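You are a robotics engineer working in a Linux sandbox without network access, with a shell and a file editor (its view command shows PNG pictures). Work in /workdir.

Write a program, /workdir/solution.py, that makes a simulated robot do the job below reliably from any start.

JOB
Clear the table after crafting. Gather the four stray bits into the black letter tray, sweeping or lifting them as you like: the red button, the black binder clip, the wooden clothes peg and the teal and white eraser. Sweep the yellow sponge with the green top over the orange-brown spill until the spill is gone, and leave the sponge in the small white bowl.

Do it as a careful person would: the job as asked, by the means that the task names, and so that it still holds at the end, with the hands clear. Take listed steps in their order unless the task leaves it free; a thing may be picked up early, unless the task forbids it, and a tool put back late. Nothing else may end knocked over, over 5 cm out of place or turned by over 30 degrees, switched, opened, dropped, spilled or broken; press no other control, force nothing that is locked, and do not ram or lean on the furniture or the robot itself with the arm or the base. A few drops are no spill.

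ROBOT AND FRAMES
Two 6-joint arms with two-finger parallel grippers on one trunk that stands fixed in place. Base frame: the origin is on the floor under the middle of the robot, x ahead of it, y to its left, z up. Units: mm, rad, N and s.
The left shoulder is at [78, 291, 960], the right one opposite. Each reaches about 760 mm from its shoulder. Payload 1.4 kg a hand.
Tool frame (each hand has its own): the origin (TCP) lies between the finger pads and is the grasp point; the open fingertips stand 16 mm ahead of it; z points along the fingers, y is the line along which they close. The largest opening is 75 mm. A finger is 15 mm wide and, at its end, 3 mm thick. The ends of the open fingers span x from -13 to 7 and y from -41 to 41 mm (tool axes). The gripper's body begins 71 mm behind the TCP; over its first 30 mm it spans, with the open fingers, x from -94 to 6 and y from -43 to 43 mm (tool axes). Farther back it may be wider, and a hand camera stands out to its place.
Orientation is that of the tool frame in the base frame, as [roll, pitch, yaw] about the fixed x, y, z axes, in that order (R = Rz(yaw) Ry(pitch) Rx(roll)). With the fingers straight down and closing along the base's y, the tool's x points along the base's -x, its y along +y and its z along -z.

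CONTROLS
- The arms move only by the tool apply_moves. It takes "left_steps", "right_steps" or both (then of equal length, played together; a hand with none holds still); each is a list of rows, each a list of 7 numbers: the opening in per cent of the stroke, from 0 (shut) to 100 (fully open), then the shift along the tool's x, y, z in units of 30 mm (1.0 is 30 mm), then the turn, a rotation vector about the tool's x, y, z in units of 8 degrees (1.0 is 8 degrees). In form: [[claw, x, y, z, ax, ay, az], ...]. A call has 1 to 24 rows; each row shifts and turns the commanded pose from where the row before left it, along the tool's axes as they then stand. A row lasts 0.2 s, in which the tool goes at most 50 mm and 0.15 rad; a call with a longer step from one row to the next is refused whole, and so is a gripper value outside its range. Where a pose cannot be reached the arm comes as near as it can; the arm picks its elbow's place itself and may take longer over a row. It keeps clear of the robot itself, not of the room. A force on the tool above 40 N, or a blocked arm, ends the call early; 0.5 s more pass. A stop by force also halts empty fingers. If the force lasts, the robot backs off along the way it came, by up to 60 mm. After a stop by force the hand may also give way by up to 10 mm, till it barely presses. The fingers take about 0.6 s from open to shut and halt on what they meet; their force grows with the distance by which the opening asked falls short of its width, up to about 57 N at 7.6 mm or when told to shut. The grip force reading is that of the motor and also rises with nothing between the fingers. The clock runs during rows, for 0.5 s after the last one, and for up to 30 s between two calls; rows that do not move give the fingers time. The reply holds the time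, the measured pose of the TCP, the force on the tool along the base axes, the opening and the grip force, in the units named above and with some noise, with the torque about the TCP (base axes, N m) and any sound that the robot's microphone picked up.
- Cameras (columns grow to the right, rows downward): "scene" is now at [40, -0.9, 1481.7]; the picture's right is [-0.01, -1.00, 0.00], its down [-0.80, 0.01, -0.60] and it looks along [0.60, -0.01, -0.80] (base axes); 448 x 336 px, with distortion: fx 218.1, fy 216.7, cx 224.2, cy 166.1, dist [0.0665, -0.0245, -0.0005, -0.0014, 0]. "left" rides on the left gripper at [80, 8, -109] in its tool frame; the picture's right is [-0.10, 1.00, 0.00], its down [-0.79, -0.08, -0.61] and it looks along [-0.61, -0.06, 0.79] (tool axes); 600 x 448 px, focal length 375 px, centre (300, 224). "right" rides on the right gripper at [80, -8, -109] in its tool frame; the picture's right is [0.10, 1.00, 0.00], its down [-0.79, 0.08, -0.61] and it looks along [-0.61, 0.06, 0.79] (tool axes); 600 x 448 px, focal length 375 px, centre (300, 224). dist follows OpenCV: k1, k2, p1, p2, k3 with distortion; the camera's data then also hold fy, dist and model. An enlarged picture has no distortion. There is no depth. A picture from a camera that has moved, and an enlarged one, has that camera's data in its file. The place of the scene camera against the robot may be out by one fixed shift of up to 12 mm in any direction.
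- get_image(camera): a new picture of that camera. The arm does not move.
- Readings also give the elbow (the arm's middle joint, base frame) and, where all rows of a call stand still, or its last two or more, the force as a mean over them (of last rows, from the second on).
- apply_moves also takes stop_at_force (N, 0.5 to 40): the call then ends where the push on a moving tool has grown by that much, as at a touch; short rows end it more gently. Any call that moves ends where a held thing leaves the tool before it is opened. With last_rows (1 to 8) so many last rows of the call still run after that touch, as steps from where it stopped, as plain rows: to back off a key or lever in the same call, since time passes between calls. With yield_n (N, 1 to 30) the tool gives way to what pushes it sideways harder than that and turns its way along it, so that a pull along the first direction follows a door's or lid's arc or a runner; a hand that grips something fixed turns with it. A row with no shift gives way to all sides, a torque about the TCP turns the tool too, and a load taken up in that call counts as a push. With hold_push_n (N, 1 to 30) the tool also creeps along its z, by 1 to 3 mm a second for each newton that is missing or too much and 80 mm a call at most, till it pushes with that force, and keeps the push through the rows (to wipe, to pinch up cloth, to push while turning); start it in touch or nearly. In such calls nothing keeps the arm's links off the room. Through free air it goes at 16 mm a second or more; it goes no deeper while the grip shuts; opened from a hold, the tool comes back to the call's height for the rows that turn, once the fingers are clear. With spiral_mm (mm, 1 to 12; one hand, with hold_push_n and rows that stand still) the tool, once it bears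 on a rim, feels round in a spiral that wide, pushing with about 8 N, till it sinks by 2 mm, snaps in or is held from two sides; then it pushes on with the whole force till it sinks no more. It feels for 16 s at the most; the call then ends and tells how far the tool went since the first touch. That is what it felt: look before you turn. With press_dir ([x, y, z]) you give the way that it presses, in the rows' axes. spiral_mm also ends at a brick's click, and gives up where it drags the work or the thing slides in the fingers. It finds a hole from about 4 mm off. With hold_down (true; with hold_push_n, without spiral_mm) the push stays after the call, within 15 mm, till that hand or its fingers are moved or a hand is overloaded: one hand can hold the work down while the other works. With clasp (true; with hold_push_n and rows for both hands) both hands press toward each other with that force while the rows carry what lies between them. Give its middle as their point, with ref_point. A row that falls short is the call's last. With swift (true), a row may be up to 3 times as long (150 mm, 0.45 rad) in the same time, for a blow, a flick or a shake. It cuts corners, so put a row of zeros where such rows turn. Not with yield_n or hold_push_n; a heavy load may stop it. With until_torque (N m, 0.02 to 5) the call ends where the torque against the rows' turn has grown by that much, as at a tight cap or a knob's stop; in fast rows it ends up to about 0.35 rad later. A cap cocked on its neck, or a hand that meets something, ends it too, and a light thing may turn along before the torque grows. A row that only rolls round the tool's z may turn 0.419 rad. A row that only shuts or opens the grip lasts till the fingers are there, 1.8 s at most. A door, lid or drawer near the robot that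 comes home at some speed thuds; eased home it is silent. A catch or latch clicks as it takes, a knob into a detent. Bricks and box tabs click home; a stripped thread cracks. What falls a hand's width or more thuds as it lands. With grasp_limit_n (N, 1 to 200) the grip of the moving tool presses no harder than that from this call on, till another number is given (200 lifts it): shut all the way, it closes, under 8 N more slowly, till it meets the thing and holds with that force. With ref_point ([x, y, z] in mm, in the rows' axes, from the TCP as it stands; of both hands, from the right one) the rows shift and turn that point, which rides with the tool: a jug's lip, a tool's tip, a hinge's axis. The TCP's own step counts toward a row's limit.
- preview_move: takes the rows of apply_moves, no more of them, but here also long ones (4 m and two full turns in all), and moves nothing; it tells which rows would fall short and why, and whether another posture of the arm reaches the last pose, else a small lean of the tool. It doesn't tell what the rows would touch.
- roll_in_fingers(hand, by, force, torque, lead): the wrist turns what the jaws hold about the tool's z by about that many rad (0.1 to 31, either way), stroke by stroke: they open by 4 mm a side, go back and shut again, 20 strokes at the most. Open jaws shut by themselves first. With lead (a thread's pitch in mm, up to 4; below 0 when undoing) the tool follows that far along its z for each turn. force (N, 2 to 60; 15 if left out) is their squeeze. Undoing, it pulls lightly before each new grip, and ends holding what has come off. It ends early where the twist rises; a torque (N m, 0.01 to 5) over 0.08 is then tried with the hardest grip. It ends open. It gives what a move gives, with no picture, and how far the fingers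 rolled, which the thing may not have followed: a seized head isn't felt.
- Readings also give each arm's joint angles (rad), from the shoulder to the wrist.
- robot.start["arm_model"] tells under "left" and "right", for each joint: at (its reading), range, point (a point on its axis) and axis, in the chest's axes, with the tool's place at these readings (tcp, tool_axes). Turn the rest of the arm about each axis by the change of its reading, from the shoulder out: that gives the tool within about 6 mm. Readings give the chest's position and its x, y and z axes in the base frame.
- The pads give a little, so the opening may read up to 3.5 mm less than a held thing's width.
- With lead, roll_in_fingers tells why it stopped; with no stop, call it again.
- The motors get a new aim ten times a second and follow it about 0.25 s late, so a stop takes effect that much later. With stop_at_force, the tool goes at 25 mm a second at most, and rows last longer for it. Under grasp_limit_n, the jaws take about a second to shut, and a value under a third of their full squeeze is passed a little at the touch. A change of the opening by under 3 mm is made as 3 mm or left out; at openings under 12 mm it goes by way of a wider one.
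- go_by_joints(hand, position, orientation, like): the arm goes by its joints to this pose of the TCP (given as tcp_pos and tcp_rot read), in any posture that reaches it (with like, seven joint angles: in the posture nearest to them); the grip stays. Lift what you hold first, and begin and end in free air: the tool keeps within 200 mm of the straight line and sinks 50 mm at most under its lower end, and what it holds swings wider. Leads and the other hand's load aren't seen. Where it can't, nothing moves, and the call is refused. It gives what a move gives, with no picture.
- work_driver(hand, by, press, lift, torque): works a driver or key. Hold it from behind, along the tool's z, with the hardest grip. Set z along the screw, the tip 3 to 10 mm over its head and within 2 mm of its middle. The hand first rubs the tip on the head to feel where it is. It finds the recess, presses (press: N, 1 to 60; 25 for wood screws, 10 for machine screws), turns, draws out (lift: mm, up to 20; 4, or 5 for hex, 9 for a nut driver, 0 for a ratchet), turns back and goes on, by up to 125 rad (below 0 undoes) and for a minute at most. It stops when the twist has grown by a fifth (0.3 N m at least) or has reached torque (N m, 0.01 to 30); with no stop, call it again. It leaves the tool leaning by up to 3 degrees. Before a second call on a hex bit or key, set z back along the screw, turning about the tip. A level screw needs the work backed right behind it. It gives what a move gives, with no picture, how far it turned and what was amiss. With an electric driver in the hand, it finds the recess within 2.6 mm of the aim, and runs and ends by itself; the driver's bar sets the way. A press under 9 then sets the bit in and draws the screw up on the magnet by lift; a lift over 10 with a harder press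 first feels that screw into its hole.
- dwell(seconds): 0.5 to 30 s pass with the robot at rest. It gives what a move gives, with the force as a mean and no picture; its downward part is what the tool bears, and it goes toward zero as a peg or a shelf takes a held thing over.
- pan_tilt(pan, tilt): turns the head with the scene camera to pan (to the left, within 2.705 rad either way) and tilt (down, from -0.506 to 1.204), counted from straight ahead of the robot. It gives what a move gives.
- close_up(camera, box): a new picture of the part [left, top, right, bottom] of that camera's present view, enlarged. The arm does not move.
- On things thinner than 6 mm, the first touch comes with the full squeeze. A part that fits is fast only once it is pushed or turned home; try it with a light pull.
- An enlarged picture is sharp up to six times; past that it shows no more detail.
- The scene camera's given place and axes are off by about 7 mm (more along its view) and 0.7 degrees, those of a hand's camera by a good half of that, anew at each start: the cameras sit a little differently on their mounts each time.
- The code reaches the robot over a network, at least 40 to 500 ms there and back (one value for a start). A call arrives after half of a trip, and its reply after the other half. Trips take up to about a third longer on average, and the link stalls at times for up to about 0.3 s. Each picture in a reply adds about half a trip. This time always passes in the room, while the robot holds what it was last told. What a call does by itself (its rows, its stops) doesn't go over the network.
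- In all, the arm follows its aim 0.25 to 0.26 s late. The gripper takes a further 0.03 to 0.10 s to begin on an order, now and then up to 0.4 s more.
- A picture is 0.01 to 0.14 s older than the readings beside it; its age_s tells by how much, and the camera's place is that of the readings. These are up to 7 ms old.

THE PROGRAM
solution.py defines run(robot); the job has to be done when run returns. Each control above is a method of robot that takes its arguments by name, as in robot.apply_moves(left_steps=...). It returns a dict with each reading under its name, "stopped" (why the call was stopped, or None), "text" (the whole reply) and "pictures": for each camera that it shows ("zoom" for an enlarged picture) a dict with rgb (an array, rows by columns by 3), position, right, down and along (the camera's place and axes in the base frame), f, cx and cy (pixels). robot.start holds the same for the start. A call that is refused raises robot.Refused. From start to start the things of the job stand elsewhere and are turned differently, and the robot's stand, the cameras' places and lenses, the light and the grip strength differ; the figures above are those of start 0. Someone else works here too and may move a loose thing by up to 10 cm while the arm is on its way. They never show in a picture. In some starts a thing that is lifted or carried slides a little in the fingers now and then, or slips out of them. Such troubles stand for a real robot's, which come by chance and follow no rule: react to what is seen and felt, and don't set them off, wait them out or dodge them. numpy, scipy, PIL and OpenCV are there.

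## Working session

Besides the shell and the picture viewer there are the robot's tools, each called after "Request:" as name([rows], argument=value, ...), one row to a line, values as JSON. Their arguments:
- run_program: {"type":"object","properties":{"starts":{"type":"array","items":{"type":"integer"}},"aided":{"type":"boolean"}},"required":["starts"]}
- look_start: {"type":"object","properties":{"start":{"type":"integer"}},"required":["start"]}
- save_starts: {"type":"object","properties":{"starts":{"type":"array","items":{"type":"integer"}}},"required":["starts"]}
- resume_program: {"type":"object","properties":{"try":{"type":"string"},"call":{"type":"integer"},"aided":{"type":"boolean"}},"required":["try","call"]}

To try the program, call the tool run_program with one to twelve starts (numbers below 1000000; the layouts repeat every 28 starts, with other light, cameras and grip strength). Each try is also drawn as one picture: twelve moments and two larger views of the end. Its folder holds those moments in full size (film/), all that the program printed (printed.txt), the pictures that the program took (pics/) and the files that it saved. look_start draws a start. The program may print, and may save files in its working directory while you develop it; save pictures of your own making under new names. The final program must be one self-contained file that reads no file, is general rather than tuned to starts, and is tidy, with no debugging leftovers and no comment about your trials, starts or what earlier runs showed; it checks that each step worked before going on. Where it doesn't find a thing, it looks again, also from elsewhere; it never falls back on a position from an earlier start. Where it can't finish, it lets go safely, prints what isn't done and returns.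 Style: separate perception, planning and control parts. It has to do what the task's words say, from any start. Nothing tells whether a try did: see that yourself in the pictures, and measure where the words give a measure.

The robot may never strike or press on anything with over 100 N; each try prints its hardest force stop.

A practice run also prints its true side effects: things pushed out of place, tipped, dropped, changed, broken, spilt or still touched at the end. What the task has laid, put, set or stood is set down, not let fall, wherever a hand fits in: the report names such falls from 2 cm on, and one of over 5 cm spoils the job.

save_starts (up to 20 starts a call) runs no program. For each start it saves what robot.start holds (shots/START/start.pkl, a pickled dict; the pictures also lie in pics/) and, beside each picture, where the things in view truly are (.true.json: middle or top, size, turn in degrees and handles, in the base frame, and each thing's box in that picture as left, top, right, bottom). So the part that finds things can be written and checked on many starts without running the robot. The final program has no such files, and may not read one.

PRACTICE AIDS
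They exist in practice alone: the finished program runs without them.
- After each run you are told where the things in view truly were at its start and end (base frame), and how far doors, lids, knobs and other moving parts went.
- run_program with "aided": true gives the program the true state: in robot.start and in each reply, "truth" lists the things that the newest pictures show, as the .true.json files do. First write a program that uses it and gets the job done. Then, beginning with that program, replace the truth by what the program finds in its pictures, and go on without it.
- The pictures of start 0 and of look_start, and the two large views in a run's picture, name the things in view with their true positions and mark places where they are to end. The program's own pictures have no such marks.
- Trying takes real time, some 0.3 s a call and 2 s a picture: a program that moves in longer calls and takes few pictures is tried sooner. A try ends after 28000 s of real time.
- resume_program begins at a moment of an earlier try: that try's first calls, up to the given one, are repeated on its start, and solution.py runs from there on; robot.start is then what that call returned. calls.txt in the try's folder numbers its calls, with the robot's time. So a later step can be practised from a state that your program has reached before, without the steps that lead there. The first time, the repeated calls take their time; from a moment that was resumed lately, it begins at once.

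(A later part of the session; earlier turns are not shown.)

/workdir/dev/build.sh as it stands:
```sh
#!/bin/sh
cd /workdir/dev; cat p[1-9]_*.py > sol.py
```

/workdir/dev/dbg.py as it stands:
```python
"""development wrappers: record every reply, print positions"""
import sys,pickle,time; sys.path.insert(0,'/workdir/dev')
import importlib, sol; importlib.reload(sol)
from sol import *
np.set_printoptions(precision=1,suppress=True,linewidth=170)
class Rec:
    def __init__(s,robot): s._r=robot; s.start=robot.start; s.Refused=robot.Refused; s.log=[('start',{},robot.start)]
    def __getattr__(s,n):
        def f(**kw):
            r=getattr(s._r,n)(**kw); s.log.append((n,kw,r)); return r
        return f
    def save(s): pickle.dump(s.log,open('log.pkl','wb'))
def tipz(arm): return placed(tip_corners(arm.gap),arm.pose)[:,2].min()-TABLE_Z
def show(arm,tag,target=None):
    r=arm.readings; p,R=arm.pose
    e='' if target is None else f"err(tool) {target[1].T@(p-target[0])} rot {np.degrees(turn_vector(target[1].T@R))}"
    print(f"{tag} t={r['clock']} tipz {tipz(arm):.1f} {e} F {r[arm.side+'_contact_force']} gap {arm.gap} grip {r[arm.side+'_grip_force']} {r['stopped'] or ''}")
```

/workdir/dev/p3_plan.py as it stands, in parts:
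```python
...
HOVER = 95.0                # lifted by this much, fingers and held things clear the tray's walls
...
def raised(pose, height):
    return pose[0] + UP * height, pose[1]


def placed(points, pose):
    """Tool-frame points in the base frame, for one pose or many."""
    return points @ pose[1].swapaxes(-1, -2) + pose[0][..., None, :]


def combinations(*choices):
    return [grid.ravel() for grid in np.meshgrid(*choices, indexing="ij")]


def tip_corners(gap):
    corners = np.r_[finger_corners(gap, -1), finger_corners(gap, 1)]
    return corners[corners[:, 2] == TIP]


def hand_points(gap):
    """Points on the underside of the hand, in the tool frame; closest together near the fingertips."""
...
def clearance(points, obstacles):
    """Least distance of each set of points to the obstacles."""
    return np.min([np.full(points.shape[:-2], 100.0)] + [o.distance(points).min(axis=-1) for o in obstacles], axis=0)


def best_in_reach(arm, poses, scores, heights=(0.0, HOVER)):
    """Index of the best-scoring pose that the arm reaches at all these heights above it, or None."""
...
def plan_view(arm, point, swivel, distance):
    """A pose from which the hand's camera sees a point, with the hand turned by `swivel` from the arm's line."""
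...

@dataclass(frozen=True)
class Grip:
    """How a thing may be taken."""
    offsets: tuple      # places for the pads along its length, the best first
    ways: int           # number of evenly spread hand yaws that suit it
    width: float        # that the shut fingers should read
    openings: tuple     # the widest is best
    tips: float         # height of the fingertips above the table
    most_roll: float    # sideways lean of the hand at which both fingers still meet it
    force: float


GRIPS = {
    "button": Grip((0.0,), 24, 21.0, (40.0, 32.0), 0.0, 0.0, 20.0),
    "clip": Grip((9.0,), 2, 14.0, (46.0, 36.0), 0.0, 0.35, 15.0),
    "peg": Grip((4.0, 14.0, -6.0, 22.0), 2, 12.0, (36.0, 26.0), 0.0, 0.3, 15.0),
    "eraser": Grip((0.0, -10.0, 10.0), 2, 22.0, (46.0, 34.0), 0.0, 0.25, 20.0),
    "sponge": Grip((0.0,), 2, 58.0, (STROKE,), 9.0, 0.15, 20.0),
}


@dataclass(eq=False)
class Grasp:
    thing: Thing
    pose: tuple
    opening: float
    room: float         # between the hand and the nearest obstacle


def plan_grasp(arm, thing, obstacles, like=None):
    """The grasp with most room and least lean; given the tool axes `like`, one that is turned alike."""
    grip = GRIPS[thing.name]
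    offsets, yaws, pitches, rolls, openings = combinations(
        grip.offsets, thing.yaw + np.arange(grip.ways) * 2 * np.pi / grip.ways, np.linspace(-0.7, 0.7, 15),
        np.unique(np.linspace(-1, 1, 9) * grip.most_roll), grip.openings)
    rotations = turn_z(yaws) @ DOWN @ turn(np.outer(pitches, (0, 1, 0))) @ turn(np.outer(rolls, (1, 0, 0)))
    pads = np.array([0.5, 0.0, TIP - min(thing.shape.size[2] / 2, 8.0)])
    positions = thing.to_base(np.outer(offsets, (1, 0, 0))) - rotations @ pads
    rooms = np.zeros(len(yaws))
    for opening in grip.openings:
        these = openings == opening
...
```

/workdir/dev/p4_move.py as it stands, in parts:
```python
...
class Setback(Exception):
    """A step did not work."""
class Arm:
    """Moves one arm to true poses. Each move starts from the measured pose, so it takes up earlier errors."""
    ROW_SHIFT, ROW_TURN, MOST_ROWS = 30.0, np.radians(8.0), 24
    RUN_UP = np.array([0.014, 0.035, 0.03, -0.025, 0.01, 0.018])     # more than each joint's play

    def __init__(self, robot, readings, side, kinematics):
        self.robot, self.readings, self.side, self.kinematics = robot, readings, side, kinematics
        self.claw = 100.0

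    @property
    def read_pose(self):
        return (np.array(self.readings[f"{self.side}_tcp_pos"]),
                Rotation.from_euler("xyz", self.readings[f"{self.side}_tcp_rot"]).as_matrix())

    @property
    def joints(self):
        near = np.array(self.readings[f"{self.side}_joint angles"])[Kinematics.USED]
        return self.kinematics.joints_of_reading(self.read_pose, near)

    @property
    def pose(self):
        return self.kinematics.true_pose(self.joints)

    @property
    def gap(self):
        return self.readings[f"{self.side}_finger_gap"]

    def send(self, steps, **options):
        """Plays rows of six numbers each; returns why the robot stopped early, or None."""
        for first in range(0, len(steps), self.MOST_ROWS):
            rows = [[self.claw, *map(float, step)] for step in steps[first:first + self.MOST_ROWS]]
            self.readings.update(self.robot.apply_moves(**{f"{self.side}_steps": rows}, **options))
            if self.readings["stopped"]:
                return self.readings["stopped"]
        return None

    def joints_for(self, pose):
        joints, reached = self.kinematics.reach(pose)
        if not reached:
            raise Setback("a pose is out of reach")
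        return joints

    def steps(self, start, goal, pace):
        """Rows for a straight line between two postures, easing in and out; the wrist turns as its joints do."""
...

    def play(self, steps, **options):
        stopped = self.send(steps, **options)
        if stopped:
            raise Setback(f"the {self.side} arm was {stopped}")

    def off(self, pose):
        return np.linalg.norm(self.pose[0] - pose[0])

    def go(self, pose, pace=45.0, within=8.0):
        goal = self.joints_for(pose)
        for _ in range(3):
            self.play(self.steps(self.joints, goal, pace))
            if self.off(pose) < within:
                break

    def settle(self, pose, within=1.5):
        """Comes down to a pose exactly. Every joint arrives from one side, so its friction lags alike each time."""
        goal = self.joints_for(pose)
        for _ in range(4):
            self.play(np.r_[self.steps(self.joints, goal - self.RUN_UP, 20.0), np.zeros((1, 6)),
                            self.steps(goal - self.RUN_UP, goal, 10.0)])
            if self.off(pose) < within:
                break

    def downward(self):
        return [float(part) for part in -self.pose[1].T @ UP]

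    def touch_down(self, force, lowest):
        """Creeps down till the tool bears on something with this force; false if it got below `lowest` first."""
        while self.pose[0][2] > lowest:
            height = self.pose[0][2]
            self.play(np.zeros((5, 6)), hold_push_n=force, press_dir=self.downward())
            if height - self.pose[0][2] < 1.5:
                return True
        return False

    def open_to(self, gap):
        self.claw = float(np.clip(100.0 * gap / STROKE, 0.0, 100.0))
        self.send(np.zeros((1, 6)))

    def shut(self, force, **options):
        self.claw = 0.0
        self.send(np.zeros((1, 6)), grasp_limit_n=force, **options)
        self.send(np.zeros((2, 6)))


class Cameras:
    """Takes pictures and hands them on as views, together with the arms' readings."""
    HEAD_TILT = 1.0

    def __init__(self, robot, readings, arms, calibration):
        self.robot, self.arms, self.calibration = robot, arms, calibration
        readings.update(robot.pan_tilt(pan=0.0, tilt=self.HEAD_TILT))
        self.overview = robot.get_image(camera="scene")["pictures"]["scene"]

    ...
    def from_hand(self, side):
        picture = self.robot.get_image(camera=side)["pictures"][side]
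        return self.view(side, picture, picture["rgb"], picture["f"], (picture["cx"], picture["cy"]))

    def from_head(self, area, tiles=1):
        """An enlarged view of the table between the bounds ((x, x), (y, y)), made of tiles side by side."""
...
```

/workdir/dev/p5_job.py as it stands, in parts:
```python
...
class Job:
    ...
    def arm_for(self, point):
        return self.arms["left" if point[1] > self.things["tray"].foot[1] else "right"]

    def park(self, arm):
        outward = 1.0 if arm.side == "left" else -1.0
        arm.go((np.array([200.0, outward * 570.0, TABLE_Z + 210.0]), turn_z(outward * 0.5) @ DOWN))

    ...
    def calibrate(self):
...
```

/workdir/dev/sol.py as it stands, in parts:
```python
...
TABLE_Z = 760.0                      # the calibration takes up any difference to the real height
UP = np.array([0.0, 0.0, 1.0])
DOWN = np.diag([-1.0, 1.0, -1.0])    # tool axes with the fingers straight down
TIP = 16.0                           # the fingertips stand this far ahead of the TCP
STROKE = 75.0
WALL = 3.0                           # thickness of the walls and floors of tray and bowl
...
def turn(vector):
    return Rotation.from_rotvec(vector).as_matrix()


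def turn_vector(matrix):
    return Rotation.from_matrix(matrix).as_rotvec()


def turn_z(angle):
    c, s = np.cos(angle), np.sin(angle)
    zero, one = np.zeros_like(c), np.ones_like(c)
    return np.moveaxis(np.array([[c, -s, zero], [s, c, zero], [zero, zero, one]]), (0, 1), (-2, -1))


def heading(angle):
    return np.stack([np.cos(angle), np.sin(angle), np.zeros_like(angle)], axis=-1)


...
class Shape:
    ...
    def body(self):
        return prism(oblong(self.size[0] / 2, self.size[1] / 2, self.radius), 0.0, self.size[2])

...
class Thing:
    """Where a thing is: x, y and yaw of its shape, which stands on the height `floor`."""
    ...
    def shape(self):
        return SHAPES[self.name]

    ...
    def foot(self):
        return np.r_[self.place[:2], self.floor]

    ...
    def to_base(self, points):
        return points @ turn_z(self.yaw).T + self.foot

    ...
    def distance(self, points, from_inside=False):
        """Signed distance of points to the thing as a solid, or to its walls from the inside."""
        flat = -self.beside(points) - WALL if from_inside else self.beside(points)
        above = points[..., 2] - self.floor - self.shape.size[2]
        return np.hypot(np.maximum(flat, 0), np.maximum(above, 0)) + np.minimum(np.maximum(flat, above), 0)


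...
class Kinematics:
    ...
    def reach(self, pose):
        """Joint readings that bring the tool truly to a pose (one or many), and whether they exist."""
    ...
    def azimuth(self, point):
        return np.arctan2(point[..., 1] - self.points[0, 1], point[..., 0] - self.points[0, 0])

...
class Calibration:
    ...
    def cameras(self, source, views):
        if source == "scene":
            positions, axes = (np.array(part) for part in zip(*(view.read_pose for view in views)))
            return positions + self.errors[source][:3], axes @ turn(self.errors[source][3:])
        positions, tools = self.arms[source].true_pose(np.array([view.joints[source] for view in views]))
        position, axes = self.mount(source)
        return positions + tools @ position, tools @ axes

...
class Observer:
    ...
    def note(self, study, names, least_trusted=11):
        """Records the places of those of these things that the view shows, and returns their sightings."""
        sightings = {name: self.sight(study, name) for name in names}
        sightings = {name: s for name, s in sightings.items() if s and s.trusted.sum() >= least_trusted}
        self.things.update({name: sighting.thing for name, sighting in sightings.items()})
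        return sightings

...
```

```bash
cd /workdir/dev
python - <<'E'
s=open('p3_plan.py').read()
a=s.index('@dataclass(frozen=True)\nclass Grip:')
s=s[:a]+'''@dataclass(frozen=True)
class Grip:
    """How a thing may be taken."""
    offsets: tuple      # places for the pads along its length, the best first
    ways: int           # number of evenly spread hand yaws that suit it
    openings: tuple     # the widest is best
    held_gaps: tuple    # least and greatest gap of fingers that hold it
    most_roll: float    # sideways lean of the hand at which both fingers still meet it
    force: float
    tips: float = 0.0   # height of the fingertips above the table
    shut_to: float = 0.0


GRIPS = {
    "button": Grip((0.0,), 24, (40.0, 32.0), (2.0, 26.0), 0.0, 20.0),
    "clip": Grip((9.0,), 2, (46.0, 36.0), (2.0, 31.0), 0.35, 15.0),
    "peg": Grip((4.0, 14.0, -6.0, 22.0), 2, (36.0, 26.0), (2.0, 22.0), 0.3, 15.0),
    "eraser": Grip((0.0, -10.0, 10.0), 2, (46.0, 34.0), (2.0, 28.0), 0.25, 20.0),
    "sponge": Grip((0.0,), 2, (STROKE,), (28.0, 66.0), 0.15, 9.0, tips=9.0, shut_to=24.0),
}
HAND_TURNS = np.linspace(-np.pi, np.pi, 24, endpoint=False)


@dataclass(eq=False)
class Grasp:
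    thing: Thing
    pose: tuple
    opening: float

    def carried_to(self, feet, turns):
        """Tool poses that set the held thing upright on these points, turned by these angles."""
        return feet + turn_z(turns) @ (self.pose[0] - self.thing.foot), turn_z(turns) @ self.pose[1]

    def points(self):
        """The undersides of the hand and of the held thing, in the tool frame."""
        underside = self.thing.to_base(self.thing.shape.body[:24])
        return np.r_[hand_points(self.opening), (underside - self.pose[0]) @ self.pose[1]]


def plan_grasp(arm, thing, obstacles, like=None, bound_for=None):
    """The grasp with most room and least lean, or None.

    Given tool axes `like`, it prefers a hand turned alike. Given a point `bound_for`, it prefers a lean
    with which the arm can also set the thing upright there.
    """
    grip = GRIPS[thing.name]
    offsets, yaws, pitches, rolls, openings = combinations(
        grip.offsets, thing.yaw + np.arange(grip.ways) * 2 * np.pi / grip.ways, np.linspace(-0.7, 0.7, 15),
        np.unique(np.linspace(-1, 1, 9) * grip.most_roll), grip.openings)
    rotations = turn_z(yaws) @ DOWN @ turn(np.outer(pitches, (0, 1, 0))) @ turn(np.outer(rolls, (1, 0, 0)))
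    pads = np.array([0.5, 0.0, TIP - min(thing.shape.size[2] / 2, 10.0)])
    positions = thing.to_base(np.outer(offsets, (1, 0, 0))) - rotations @ pads
    rooms = np.zeros(len(yaws))
    for opening in grip.openings:
        these = openings == opening
        tips = placed(tip_corners(opening), (positions[these], rotations[these]))[..., 2].min(axis=1)
        positions[these, 2] += thing.floor + grip.tips - tips
        points = placed(hand_points(opening), (positions[these], rotations[these]))
        rooms[these] = np.where(points[..., 2].min(axis=1) < thing.floor - 0.1, -100.0, clearance(points, obstacles))
    scores = (np.minimum(rooms, 14.0) + 2.0 * np.minimum(rooms, 5.0) - 9.0 * np.abs(pitches) - 16.0 * np.abs(rolls)
              - 0.15 * np.abs(offsets - grip.offsets[0]) + 0.4 * openings)
    if like is not None:
        scores -= 12.0 * np.linalg.norm(turn_vector(like.T @ rotations), axis=1)
    if bound_for is not None:
        turns = turn_z(HAND_TURNS)[:, None]
        there = bound_for + (turns @ (positions - thing.foot)[..., None])[..., 0], turns @ rotations
        scores += 12.0 * arm.reach(there)[1].any(axis=0)
    best = best_in_reach(arm, (positions, rotations), np.where(rooms > -2.0, scores, -np.inf))
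    return None if best is None else Grasp(thing, (positions[best], rotations[best]), openings[best])


def plan_tray_place(arm, grasp, tray, gathered):
    """Tool pose and resulting thing for a place well inside the tray, apart from the bits already there."""
    along, across, turns = combinations(np.linspace(-80, 80, 9), np.linspace(-60, 60, 7), HAND_TURNS)
    feet = tray.to_base(np.c_[along, across, np.full(len(along), WALL)])
    poses = grasp.carried_to(feet, turns)
    points = placed(grasp.points(), poses)
    rooms = np.minimum(tray.distance(points, from_inside=True).min(axis=1), clearance(points, gathered))
    scores = np.minimum(rooms, 25.0) - 1.5 * np.abs(turns) - 0.02 * np.linalg.norm(feet - grasp.thing.foot, axis=1)
    best = best_in_reach(arm, poses, np.where(rooms > 5.0, scores - 0.04 * np.abs(along), -np.inf))
    if best is None:
        return None
    thing = Thing(grasp.thing.name, np.r_[feet[best, :2], grasp.thing.yaw + turns[best]], feet[best, 2])
    return (poses[0][best], poses[1][best]), thing


def plan_strokes(arm, grasp, stain, obstacles, table_edge):
    """Pairs of tool poses between which the held sponge passes over all points of a stain.

    The strokes run away from the shoulder where they can, because the soft wrist drags less that way.
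    """
    length, width, _ = grasp.thing.shape.size
    outward = heading(arm.azimuth(stain.mean(axis=0)))
    options = []
    for hand_turn, endways, lead_in, lead_out in zip(*combinations(HAND_TURNS, (0, 1), (1, 0.3, -0.4), (1, 0.3, -0.4))):
        way = heading(grasp.thing.yaw + hand_turn + (0.0 if endways else np.pi / 2))
        way *= 1.0 if way @ outward > 0 else -1.0
        across = np.cross(UP, way)
        depth, breadth = (length, width) if endways else (width, length)
        along, beside = stain @ way, stain @ across
        spread = max(np.ptp(beside) - 0.7 * breadth, 8.0)
        lanes = (beside.min() + beside.max()) / 2 + spread * np.linspace(-0.5, 0.5, 2 + int(spread / (0.6 * breadth)))
        first = along.min() - lead_in * depth / 2
        last = max(along.max() + lead_out * depth / 2, first + 30.0)
        feet = lanes[:, None, None] * across + np.linspace(first, last, 4)[:, None] * way + UP * TABLE_Z
        poses = grasp.carried_to(feet, hand_turn)
        room = clearance(placed(grasp.points(), poses), obstacles).min()
        if room > 4.0 and feet[..., 0].min() > table_edge + 15.0:
            score = (min(room, 25.0) + 3.0 * (lead_in + lead_out) + 5.0 * (way @ outward) - 4.0 * endways
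                     - 0.7 * abs(hand_turn))
            options.append((score, poses[0][:, [0, -1]], poses[1]))
    for _, ends, rotation in sorted(options, key=lambda option: -option[0]):
        trial = np.r_[ends, ends + UP * HOVER].reshape(-1, 3)
        if arm.reach((trial, np.broadcast_to(rotation, (len(trial), 3, 3))))[1].all():
            return [((start, rotation), (end, rotation)) for start, end in ends]
    return None


def plan_bowl_place(arm, grasp, bowl, obstacles):
    """A tool pose that holds the sponge in the bowl's mouth, as level as the arm's reach allows."""
    turns, tilts = combinations(HAND_TURNS, np.arange(0.0, 0.5, 0.06))
    mouth = bowl.foot + UP * bowl.shape.size[2]
    positions, rotations = grasp.carried_to(np.zeros(3), turns)
    leans = turn(-tilts[:, None] * heading(arm.azimuth(mouth) + np.pi / 2))
    poses = mouth + (leans @ positions[..., None])[..., 0], leans @ rotations
    rooms = clearance(placed(grasp.points(), raised(poses, -20.0)), obstacles)
    best = best_in_reach(arm, poses, np.minimum(rooms, 15.0) - 30.0 * tilts - 0.5 * np.abs(turns), (-25.0, 35.0))
    return None if best is None else (poses[0][best], poses[1][best])
'''
open('p3_plan.py','w').write(s)

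s=open('p4_move.py').read()
a=s.index('    def send('); b=s.index('    def joints_for(')
s=s[:a]+'''    @property
    def holds(self):
        return self.least_gap is not None and self.gap > self.least_gap

    def play(self, steps, **options):
        """Plays rows of six numbers each. The gap, not the robot's alarm, decides whether a thing is lost."""
        for first in range(0, len(steps), self.MOST_ROWS):
            rows = [[self.claw, *map(float, step)] for step in steps[first:first + self.MOST_ROWS]]
            self.readings.update(self.robot.apply_moves(**{f"{self.side}_steps": rows}, **options))
            stopped = self.readings["stopped"]
            if self.least_gap is not None and not self.holds:
                raise Setback("it has slipped from the fingers")
            if stopped and "left the tool" not in stopped:
                raise Setback(f"the {self.side} arm was {stopped}")
            if stopped:
                return

'''+s[b:]
a=s.index('    def play(self, steps, **options):\n        stopped'); b=s.index('class Cameras:')
s=s[:a]+'''    def off(self, pose):
        return np.linalg.norm(self.pose[0] - pose[0])

    def go(self, pose, pace=45.0, within=8.0):
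        goal = self.joints_for(pose)
        for _ in range(5):
            self.play(self.steps(self.joints, goal, pace))
            if self.off(pose) < within and not self.readings["stopped"]:
                return
        if self.off(pose) > 20.0:
            raise Setback(f"the {self.side} arm does not get where it is sent")

    def settle(self, pose, within=1.5):
        """Comes down to a pose exactly. Every joint arrives from one side, so its friction lags alike each time."""
        goal = self.joints_for(pose)
        for _ in range(4):
            self.play(np.r_[self.steps(self.joints, goal - self.RUN_UP, 20.0), np.zeros((1, 6)),
                            self.steps(goal - self.RUN_UP, goal, 10.0)])
            if self.off(pose) < within:
                return

    def slide(self, shift, pace, **options):
        """Shifts the commanded pose without correcting it, as is right while contact bends the wrist."""
        count = int(np.ceil(np.linalg.norm(shift) / pace))
        step = np.r_[self.pose[1].T @ shift / (count * self.ROW_SHIFT), np.zeros(3)]
        self.play(np.tile(step, (count, 1)), **options)

    def rise_to(self, height):
        for _ in range(5):
            missing = height - self.pose[0][2]
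            if missing < 4.0:
                return
            self.slide(UP * missing, 15.0)

    def pressing(self, force):
        return {"hold_push_n": force, "press_dir": [float(part) for part in -self.pose[1].T @ UP]}

    def touch_down(self, force, expected, lowest):
        """Creeps down till the tool bears on something, or till the TCP is at `lowest`; returns its height."""
        for _ in range(20):
            height = self.pose[0][2]
            rows = int(np.clip((height - expected) / self.CREEP, 4, self.MOST_ROWS))
            self.play(np.zeros((rows, 6)), **self.pressing(force))
            if height - self.pose[0][2] < 1.2 or self.pose[0][2] < lowest:
                break
        return self.pose[0][2]

    def open_to(self, gap):
        self.claw, self.least_gap = float(100.0 * min(gap / STROKE, 1.0)), None
        self.play(np.zeros((1, 6)))

    def shut(self, grip):
        """Closes the fingers with a grip's force; true if they hold something of the right width."""
        self.claw = 100.0 * grip.shut_to / STROKE
        self.play(np.zeros((1, 6)), grasp_limit_n=grip.force)
        self.play(np.zeros((2, 6)))
        if grip.held_gaps[0] < self.gap < grip.held_gaps[1]:
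            self.least_gap = grip.held_gaps[0]
        return self.holds


'''+s[b:]
s=s.replace('''        self.claw = 100.0

''','''        self.claw = 100.0
        self.least_gap = None       # while a thing is carried: a smaller gap means that it is lost

''').replace('''     # more than each joint's play
''','''     # more than each joint's play
    CREEP = 3.5                                                      # mm a row when feeling for a touch
''')
open('p4_move.py','w').write(s)

s=open('p5_job.py').read()
s+='''
    # ---- taking things ----

    def obstacles(self, name):
        return [thing for other, thing in self.things.items() if other != name]

    def lift_clear(self, arm):
        """Raises the hand till its fingertips, and what they hold, can pass over the tray."""
        position, rotation = arm.pose
        lowest = placed(tip_corners(arm.gap), arm.pose)[:, 2].min()
        arm.rise_to(position[2] + TABLE_Z + HOVER - lowest)

    def travel(self, arm, pose):
        self.lift_clear(arm)
        arm.go(pose)

    def grasp_for(self, arm, name, like=None):
        bound_for = self.things["bowl"].foot + UP * 80.0 if name == "sponge" else None
        grasp = plan_grasp(arm.kinematics, self.things[name], self.obstacles(name), like, bound_for)
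        if grasp is None:
            raise Setback(f"there is no way to take the {name}")
        return grasp

    def shift_seen(self, arm, name):
        """Looks with the hand's camera; returns how far the thing lies from where it was thought to be."""
        before = self.things[name]
        study = self.observer.study(self.cameras.from_hand(arm.side))
        self.observer.note(study, [other for other in self.things if other not in (name, "tray")], least_trusted=22)
        if not self.observer.note(study, [name]):
            raise Setback(f"the {name} is not where it was seen")
        return np.linalg.norm(self.things[name].foot - before.foot)

    def approach(self, arm, name):
        """Brings the open hand just above a thing, following it if it has been moved."""
        grasp = self.grasp_for(arm, name)
        for _ in range(4):
            self.travel(arm, raised(grasp.pose, HOVER))
            arm.open_to(grasp.opening)
            shift = self.shift_seen(arm, name)
            grasp, before = self.grasp_for(arm, name, like=grasp.pose[1]), grasp
            if shift > 10.0 or not before.is_like(grasp):
                continue
            above = grasp.thing.shape.size[2] - GRIPS[name].tips + 10.0
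            arm.settle(raised(grasp.pose, above))
            if self.shift_seen(arm, name) < 3.0:
                return grasp
            grasp = self.grasp_for(arm, name, like=grasp.pose[1])
        raise Setback(f"the {name} does not stay in one place")

    def take(self, name):
        """Grips a thing and lifts it; returns the arm and the grasp as it came about."""
        arm, grip = self.arm_for(self.things[name].foot), GRIPS[name]
        grasp = self.approach(arm, name)
        height = grasp.pose[0][2]
        if grip.tips:
            arm.go(grasp.pose, pace=10.0, within=4.0)
        elif arm.touch_down(2.0, height, height - 10.0) > height + 6.0:
            raise Setback(f"a finger has landed on top of something at the {name}")
        if not arm.shut(grip):
            raise Setback(f"the fingers have missed the {name}")
        grasp.pose = arm.pose
        self.lift_clear(arm)
        return arm, grasp

    # ---- the steps of the job ----

    def gather(self, name):
        arm, grasp = self.take(name)
        plan = plan_tray_place(arm.kinematics, grasp, self.things["tray"], list(self.gathered.values()))
        if plan is None:
            raise Setback(f"there is no place for the {name} in the tray")
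        pose, thing = plan
        self.travel(arm, raised(pose, HOVER))
        height = pose[0][2]
        if arm.touch_down(2.0, height, height - 12.0) > height + 25.0:
            raise Setback("something is in the way above the tray")
        arm.open_to(grasp.opening)
        self.lift_clear(arm)
        self.gathered[name] = thing
        del self.things[name]

    def wipe(self, arm, grasp, stain):
        strokes = plan_strokes(arm.kinematics, grasp, stain, self.obstacles("sponge"), self.observer.table_edge)
        if strokes is None:
            raise Setback("there is no room to wipe")
        self.travel(arm, raised(strokes[0][0], HOVER))
        for start, end in strokes * 2:
            arm.go(raised(start, 25.0), pace=25.0, within=6.0)
            arm.touch_down(1.0, start[0][2], start[0][2] - 6.0)
            arm.slide(end[0] - start[0], 10.0, **arm.pressing(1.0))
            arm.rise_to(end[0][2] + 25.0)
        self.lift_clear(arm)

    def put_in_bowl(self, arm, grasp):
        pose = plan_bowl_place(arm.kinematics, grasp, self.things["bowl"], [self.things["tray"]])
        if pose is None:
            raise Setback("the bowl is out of reach")
        self.travel(arm, raised(pose, 35.0))
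        arm.settle(raised(pose, 8.0))
        arm.touch_down(4.0, pose[0][2] - 10.0, pose[0][2] - 20.0)
        arm.open_to(STROKE)
        arm.rise_to(pose[0][2] + 35.0)
'''
open('p5_job.py','w').write(s)
s=open('p3_plan.py').read()
s=s.replace('''    def carried_to(self''','''    def is_like(self, other):
        return self.opening == other.opening and np.linalg.norm(turn_vector(self.pose[1].T @ other.pose[1])) < 0.2

    def carried_to(self''')
open('p3_plan.py','w').write(s)
E
cat >> dbg.py <<'E'
def trace(names=('settle','touch_down','shut','open_to')):
    """prints the arm's state after these Arm methods"""
    for n in names:
        def wrapd(f,n=n):
            def g(self,*a,**k):
                r=f(self,*a,**k); show(self,'  '+n,a[0] if n in('settle','go') else None); return r
            return g
        setattr(Arm,n,wrapd(getattr(Arm,n)))
E
sh build.sh; cat > /workdir/solution.py <<'E'
import sys; sys.path.insert(0,'/workdir/dev')
from dbg import *
def run(robot):
    rec=Rec(robot); trace(('settle','touch_down','shut','rise_to'))
    try: go(rec)
    finally: rec.save()
def go(robot):
    job=Job(robot); job.calibrate(); ob=job.observer
    arm,g=job.take('sponge'); print('lean',g.pose[1][2]*57)
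    job.wipe(arm,g,job.spill); robot.get_image(camera='right')
    job.put_in_bowl(arm,g); robot.get_image(camera='right'); job.park(arm); bowl=job.things['bowl']
    job.cameras.from_head(((bowl.foot[0]-200,bowl.foot[0]+120),(bowl.foot[1]-120,0)))
    arm.go(plan_view(arm.kinematics,bowl.foot+[0,60,0],0,300)); robot.get_image(camera='right')
E
```

```text
(no output)
```

Request:
run_program(starts=[4,13], aided=true)

```text
start 4: the program crashed; ended at 109 s after 56 calls; force stops 0; side effects: sponge is still touched; picture: runs/014_start4/film.png
truly, at the start (base frame, mm): button middle [498.0, 246.0, 762.0], turned 41.0 degrees; letter tray middle [520.0, 30.0, 792.0], turned -92.0 degrees; clothes peg middle [646.0, 210.0, 765.0], turned -32.0 degrees; eraser middle [547.0, 307.0, 766.0], turned -97.0 degrees; sponge middle [440.0, -371.0, 776.0]; small bowl middle [597.0, -365.0, 783.0], turned -173.0 degrees
truly, at the end (base frame, mm): button middle [498.0, 246.0, 762.0], turned 41.0 degrees; letter tray middle [520.0, 30.0, 792.0], turned -92.0 degrees; binder clip middle [547.0, 229.0, 772.0], turned 58.0 degrees; clothes peg middle [646.0, 210.0, 765.0], turned -32.0 degrees; eraser middle [547.0, 307.0, 766.0], turned -97.0 degrees; sponge middle [439.0, -371.0, 861.0]; small bowl middle [593.0, -440.0, 783.0], turned -174.0 degrees; glue gun switch middle [735.0, -390.0, 792.0], slid to 0.0 (shut 0.0, open 8.0); loaded glue stick middle [735.0, -423.0, 776.0], slid to 0.0 (shut 0.0, open 50.0); hot glue gun middle [770.0, -355.0, 775.0], turned -90.0 degrees; glue gun trigger middle [770.0, -358.0, 775.0], slid to -0.0 (shut 0.0, open 12.0); silicone glue mat middle [775.0, -370.0, 761.0], turned -88.0 degrees
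truly, parts that move: clothes peg jaw turns from 0 (shut) to 22 (open) degrees: -0 at the start, -0 to -0 on the way, -0 at the end; binder clip jaw turns from 0 (shut) to 40 (open) degrees: -0 at the start, -0 to -0 on the way, -0 at the end; glue gun switch slides from 0 (shut) to 8 (open) mm: 0 at the start, 0 to 0 on the way, 0 at the end; loaded glue stick slides from 0 (shut) to 50 (open) mm: 0 at the start, 0 to 0 on the way, 0 at the end; glue gun trigger slides from 0 (shut) to 12 (open) mm: -0 at the start, -0 to -0 on the way, -0 at the end
  rise_to t=84.0 tipz 193.2  F [0.8, 2.0, -0.3] gap 75.0 grip 0.1 
  settle t=99.9 tipz 44.6 err(tool) [-2.5  0.3 -2.8] rot [-0.1 -0.3 -0.2] F [4.4, -0.8, 1.1] gap 75.0 grip 0.1 
  shut t=105.9 tipz 9.1  F [-2.5, 1.1, 1.5] gap 45.2 grip 6.0 
  rise_to t=108.7 tipz 96.8  F [-2.1, 0.4, -2.2] gap 42.2 grip 6.0 
lean [  6.2  -6.6 -56.3]
Traceback (most recent call last):
  File "solution.py", line 5, in run
    try: go(rec)
         ~~^^^^^
  File "solution.py", line 10, in go
    job.wipe(arm,g,job.spill); robot.get_image(camera='right')
    ~~~~~~~~^^^^^^^^^^^^^^^^^
  File "/workdir/dev/sol.py", line 1189, in wipe
    raise Setback("there is no room to wipe")
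sol.Setback: there is no room to wipe

start 13: the program crashed; ended at 87 s after 47 calls; force stops 0; side effects: none; picture: runs/014_start13/film.png
truly, at the start (base frame, mm): letter tray middle [542.0, 3.0, 792.0], turned 102.0 degrees; binder clip middle [476.0, 233.0, 772.0], turned -140.0 degrees; clothes peg middle [606.0, 333.0, 765.0], turned -15.0 degrees; eraser middle [460.0, 304.0, 766.0], turned -131.0 degrees; sponge middle [532.0, -455.0, 776.0]; small bowl middle [649.0, -230.0, 783.0], turned -94.0 degrees; binder clip jaw middle [478.0, 221.0, 772.0], turned to -0.0 degrees (shut 0.0, open 40.0)
truly, at the end (base frame, mm): button middle [536.0, 201.0, 762.0], turned 133.0 degrees; letter tray middle [542.0, 3.0, 792.0], turned 102.0 degrees; binder clip middle [476.0, 233.0, 772.0], turned -140.0 degrees; clothes peg middle [606.0, 333.0, 765.0], turned -15.0 degrees; eraser middle [460.0, 304.0, 766.0], turned -131.0 degrees; sponge middle [532.0, -455.0, 776.0]; small bowl middle [649.0, -230.0, 783.0], turned -94.0 degrees; glue gun switch middle [735.0, -440.0, 792.0], slid to 0.0 (shut 0.0, open 8.0); loaded glue stick middle [735.0, -473.0, 776.0], slid to 0.0 (shut 0.0, open 50.0); hot glue gun middle [770.0, -405.0, 775.0], turned -90.0 degrees; glue gun trigger middle [770.0, -408.0, 775.0], slid to -0.0 (shut 0.0, open 12.0); silicone glue mat middle [775.0, -420.0, 761.0], turned -88.0 degrees; wooden star middle [937.0, -366.0, 762.0], turned -98.0 degrees; wooden heart middle [922.0, -301.0, 762.0], turned -70.0 degrees
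truly, parts that move: binder clip jaw turns from 0 (shut) to 40 (open) degrees: -0 at the start, -0 to -0 on the way, -0 at the end; clothes peg jaw turns from 0 (shut) to 22 (open) degrees: -0 at the start, -0 to -0 on the way, -0 at the end; glue gun switch slides from 0 (shut) to 8 (open) mm: 0 at the start, 0 to 0 on the way, 0 at the end; loaded glue stick slides from 0 (shut) to 50 (open) mm: 0 at the start, 0 to 0 on the way, 0 at the end; glue gun trigger slides from 0 (shut) to 12 (open) mm: -0 at the start, -0 to -0 on the way, -0 at the end
  rise_to t=80.3 tipz 195.3  F [-2.4, 6.9, -3.0] gap 75.0 grip 0.1 
Traceback (most recent call last):
  File "solution.py", line 5, in run
    try: go(rec)
         ~~^^^^^
  File "solution.py", line 9, in go
    arm,g=job.take('sponge'); print('lean',g.pose[1][2]*57)
          ~~~~~~~~^^^^^^^^^^
  File "/workdir/dev/sol.py", line 1157, in take
    grasp = self.approach(arm, name)
  File "/workdir/dev/sol.py", line 1143, in approach
    shift = self.shift_seen(arm, name)
  File "/workdir/dev/sol.py", line 1134, in shift_seen
    raise Setback(f"the {name} is not where it was seen")
sol.Setback: the sponge is not where it was seen
```

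```bash
cd /workdir; ls; ls dev runs; wc -l dev/p*.py; cat solution.py
```

```text
dev
pics
runs
shots
solution.py
start0
dev:
__pycache__
build.sh
dbg.py
err.py
fit1.py
fit2.py
fk.py
h_left.png
h_right.png
lag.py
m0.png
m1.png
m2.png
m2.py
mont.py
p1_base.py
p2_see.py
p3_plan.py
p4_move.py
p5_job.py
pics.py
show.py
sol.py
t_cal.py
t_crop.py
t_see.py
t_tip.py
tab.py
tips.py
v.png
v1.py
v_era.png
xlib.py

runs:
002_start1
004_start0
005_start0
005_start14
005_start17
006_start8
007_start0
007_start1
007_start13
007_start3
007_start4
007_start5
007_start6
007_start7
008_start0
009_start0
010_start1
011_start1
012_start1
013_start1
014_start13
014_start4
  244 dev/p1_base.py
  428 dev/p2_see.py
  202 dev/p3_plan.py
  168 dev/p4_move.py
  164 dev/p5_job.py
   17 dev/pics.py
 1223 total
import sys; sys.path.insert(0,'/workdir/dev')
from dbg import *
def run(robot):
    rec=Rec(robot); trace(('settle','touch_down','shut','rise_to'))
    try: go(rec)
    finally: rec.save()
def go(robot):
    job=Job(robot); job.calibrate(); ob=job.observer
    arm,g=job.take('sponge'); print('lean',g.pose[1][2]*57)
    job.wipe(arm,g,job.spill); robot.get_image(camera='right')
    job.put_in_bowl(arm,g); robot.get_image(camera='right'); job.park(arm); bowl=job.things['bowl']
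    job.cameras.from_head(((bowl.foot[0]-200,bowl.foot[0]+120),(bowl.foot[1]-120,0)))
    arm.go(plan_view(arm.kinematics,bowl.foot+[0,60,0],0,300)); robot.get_image(camera='right')
```

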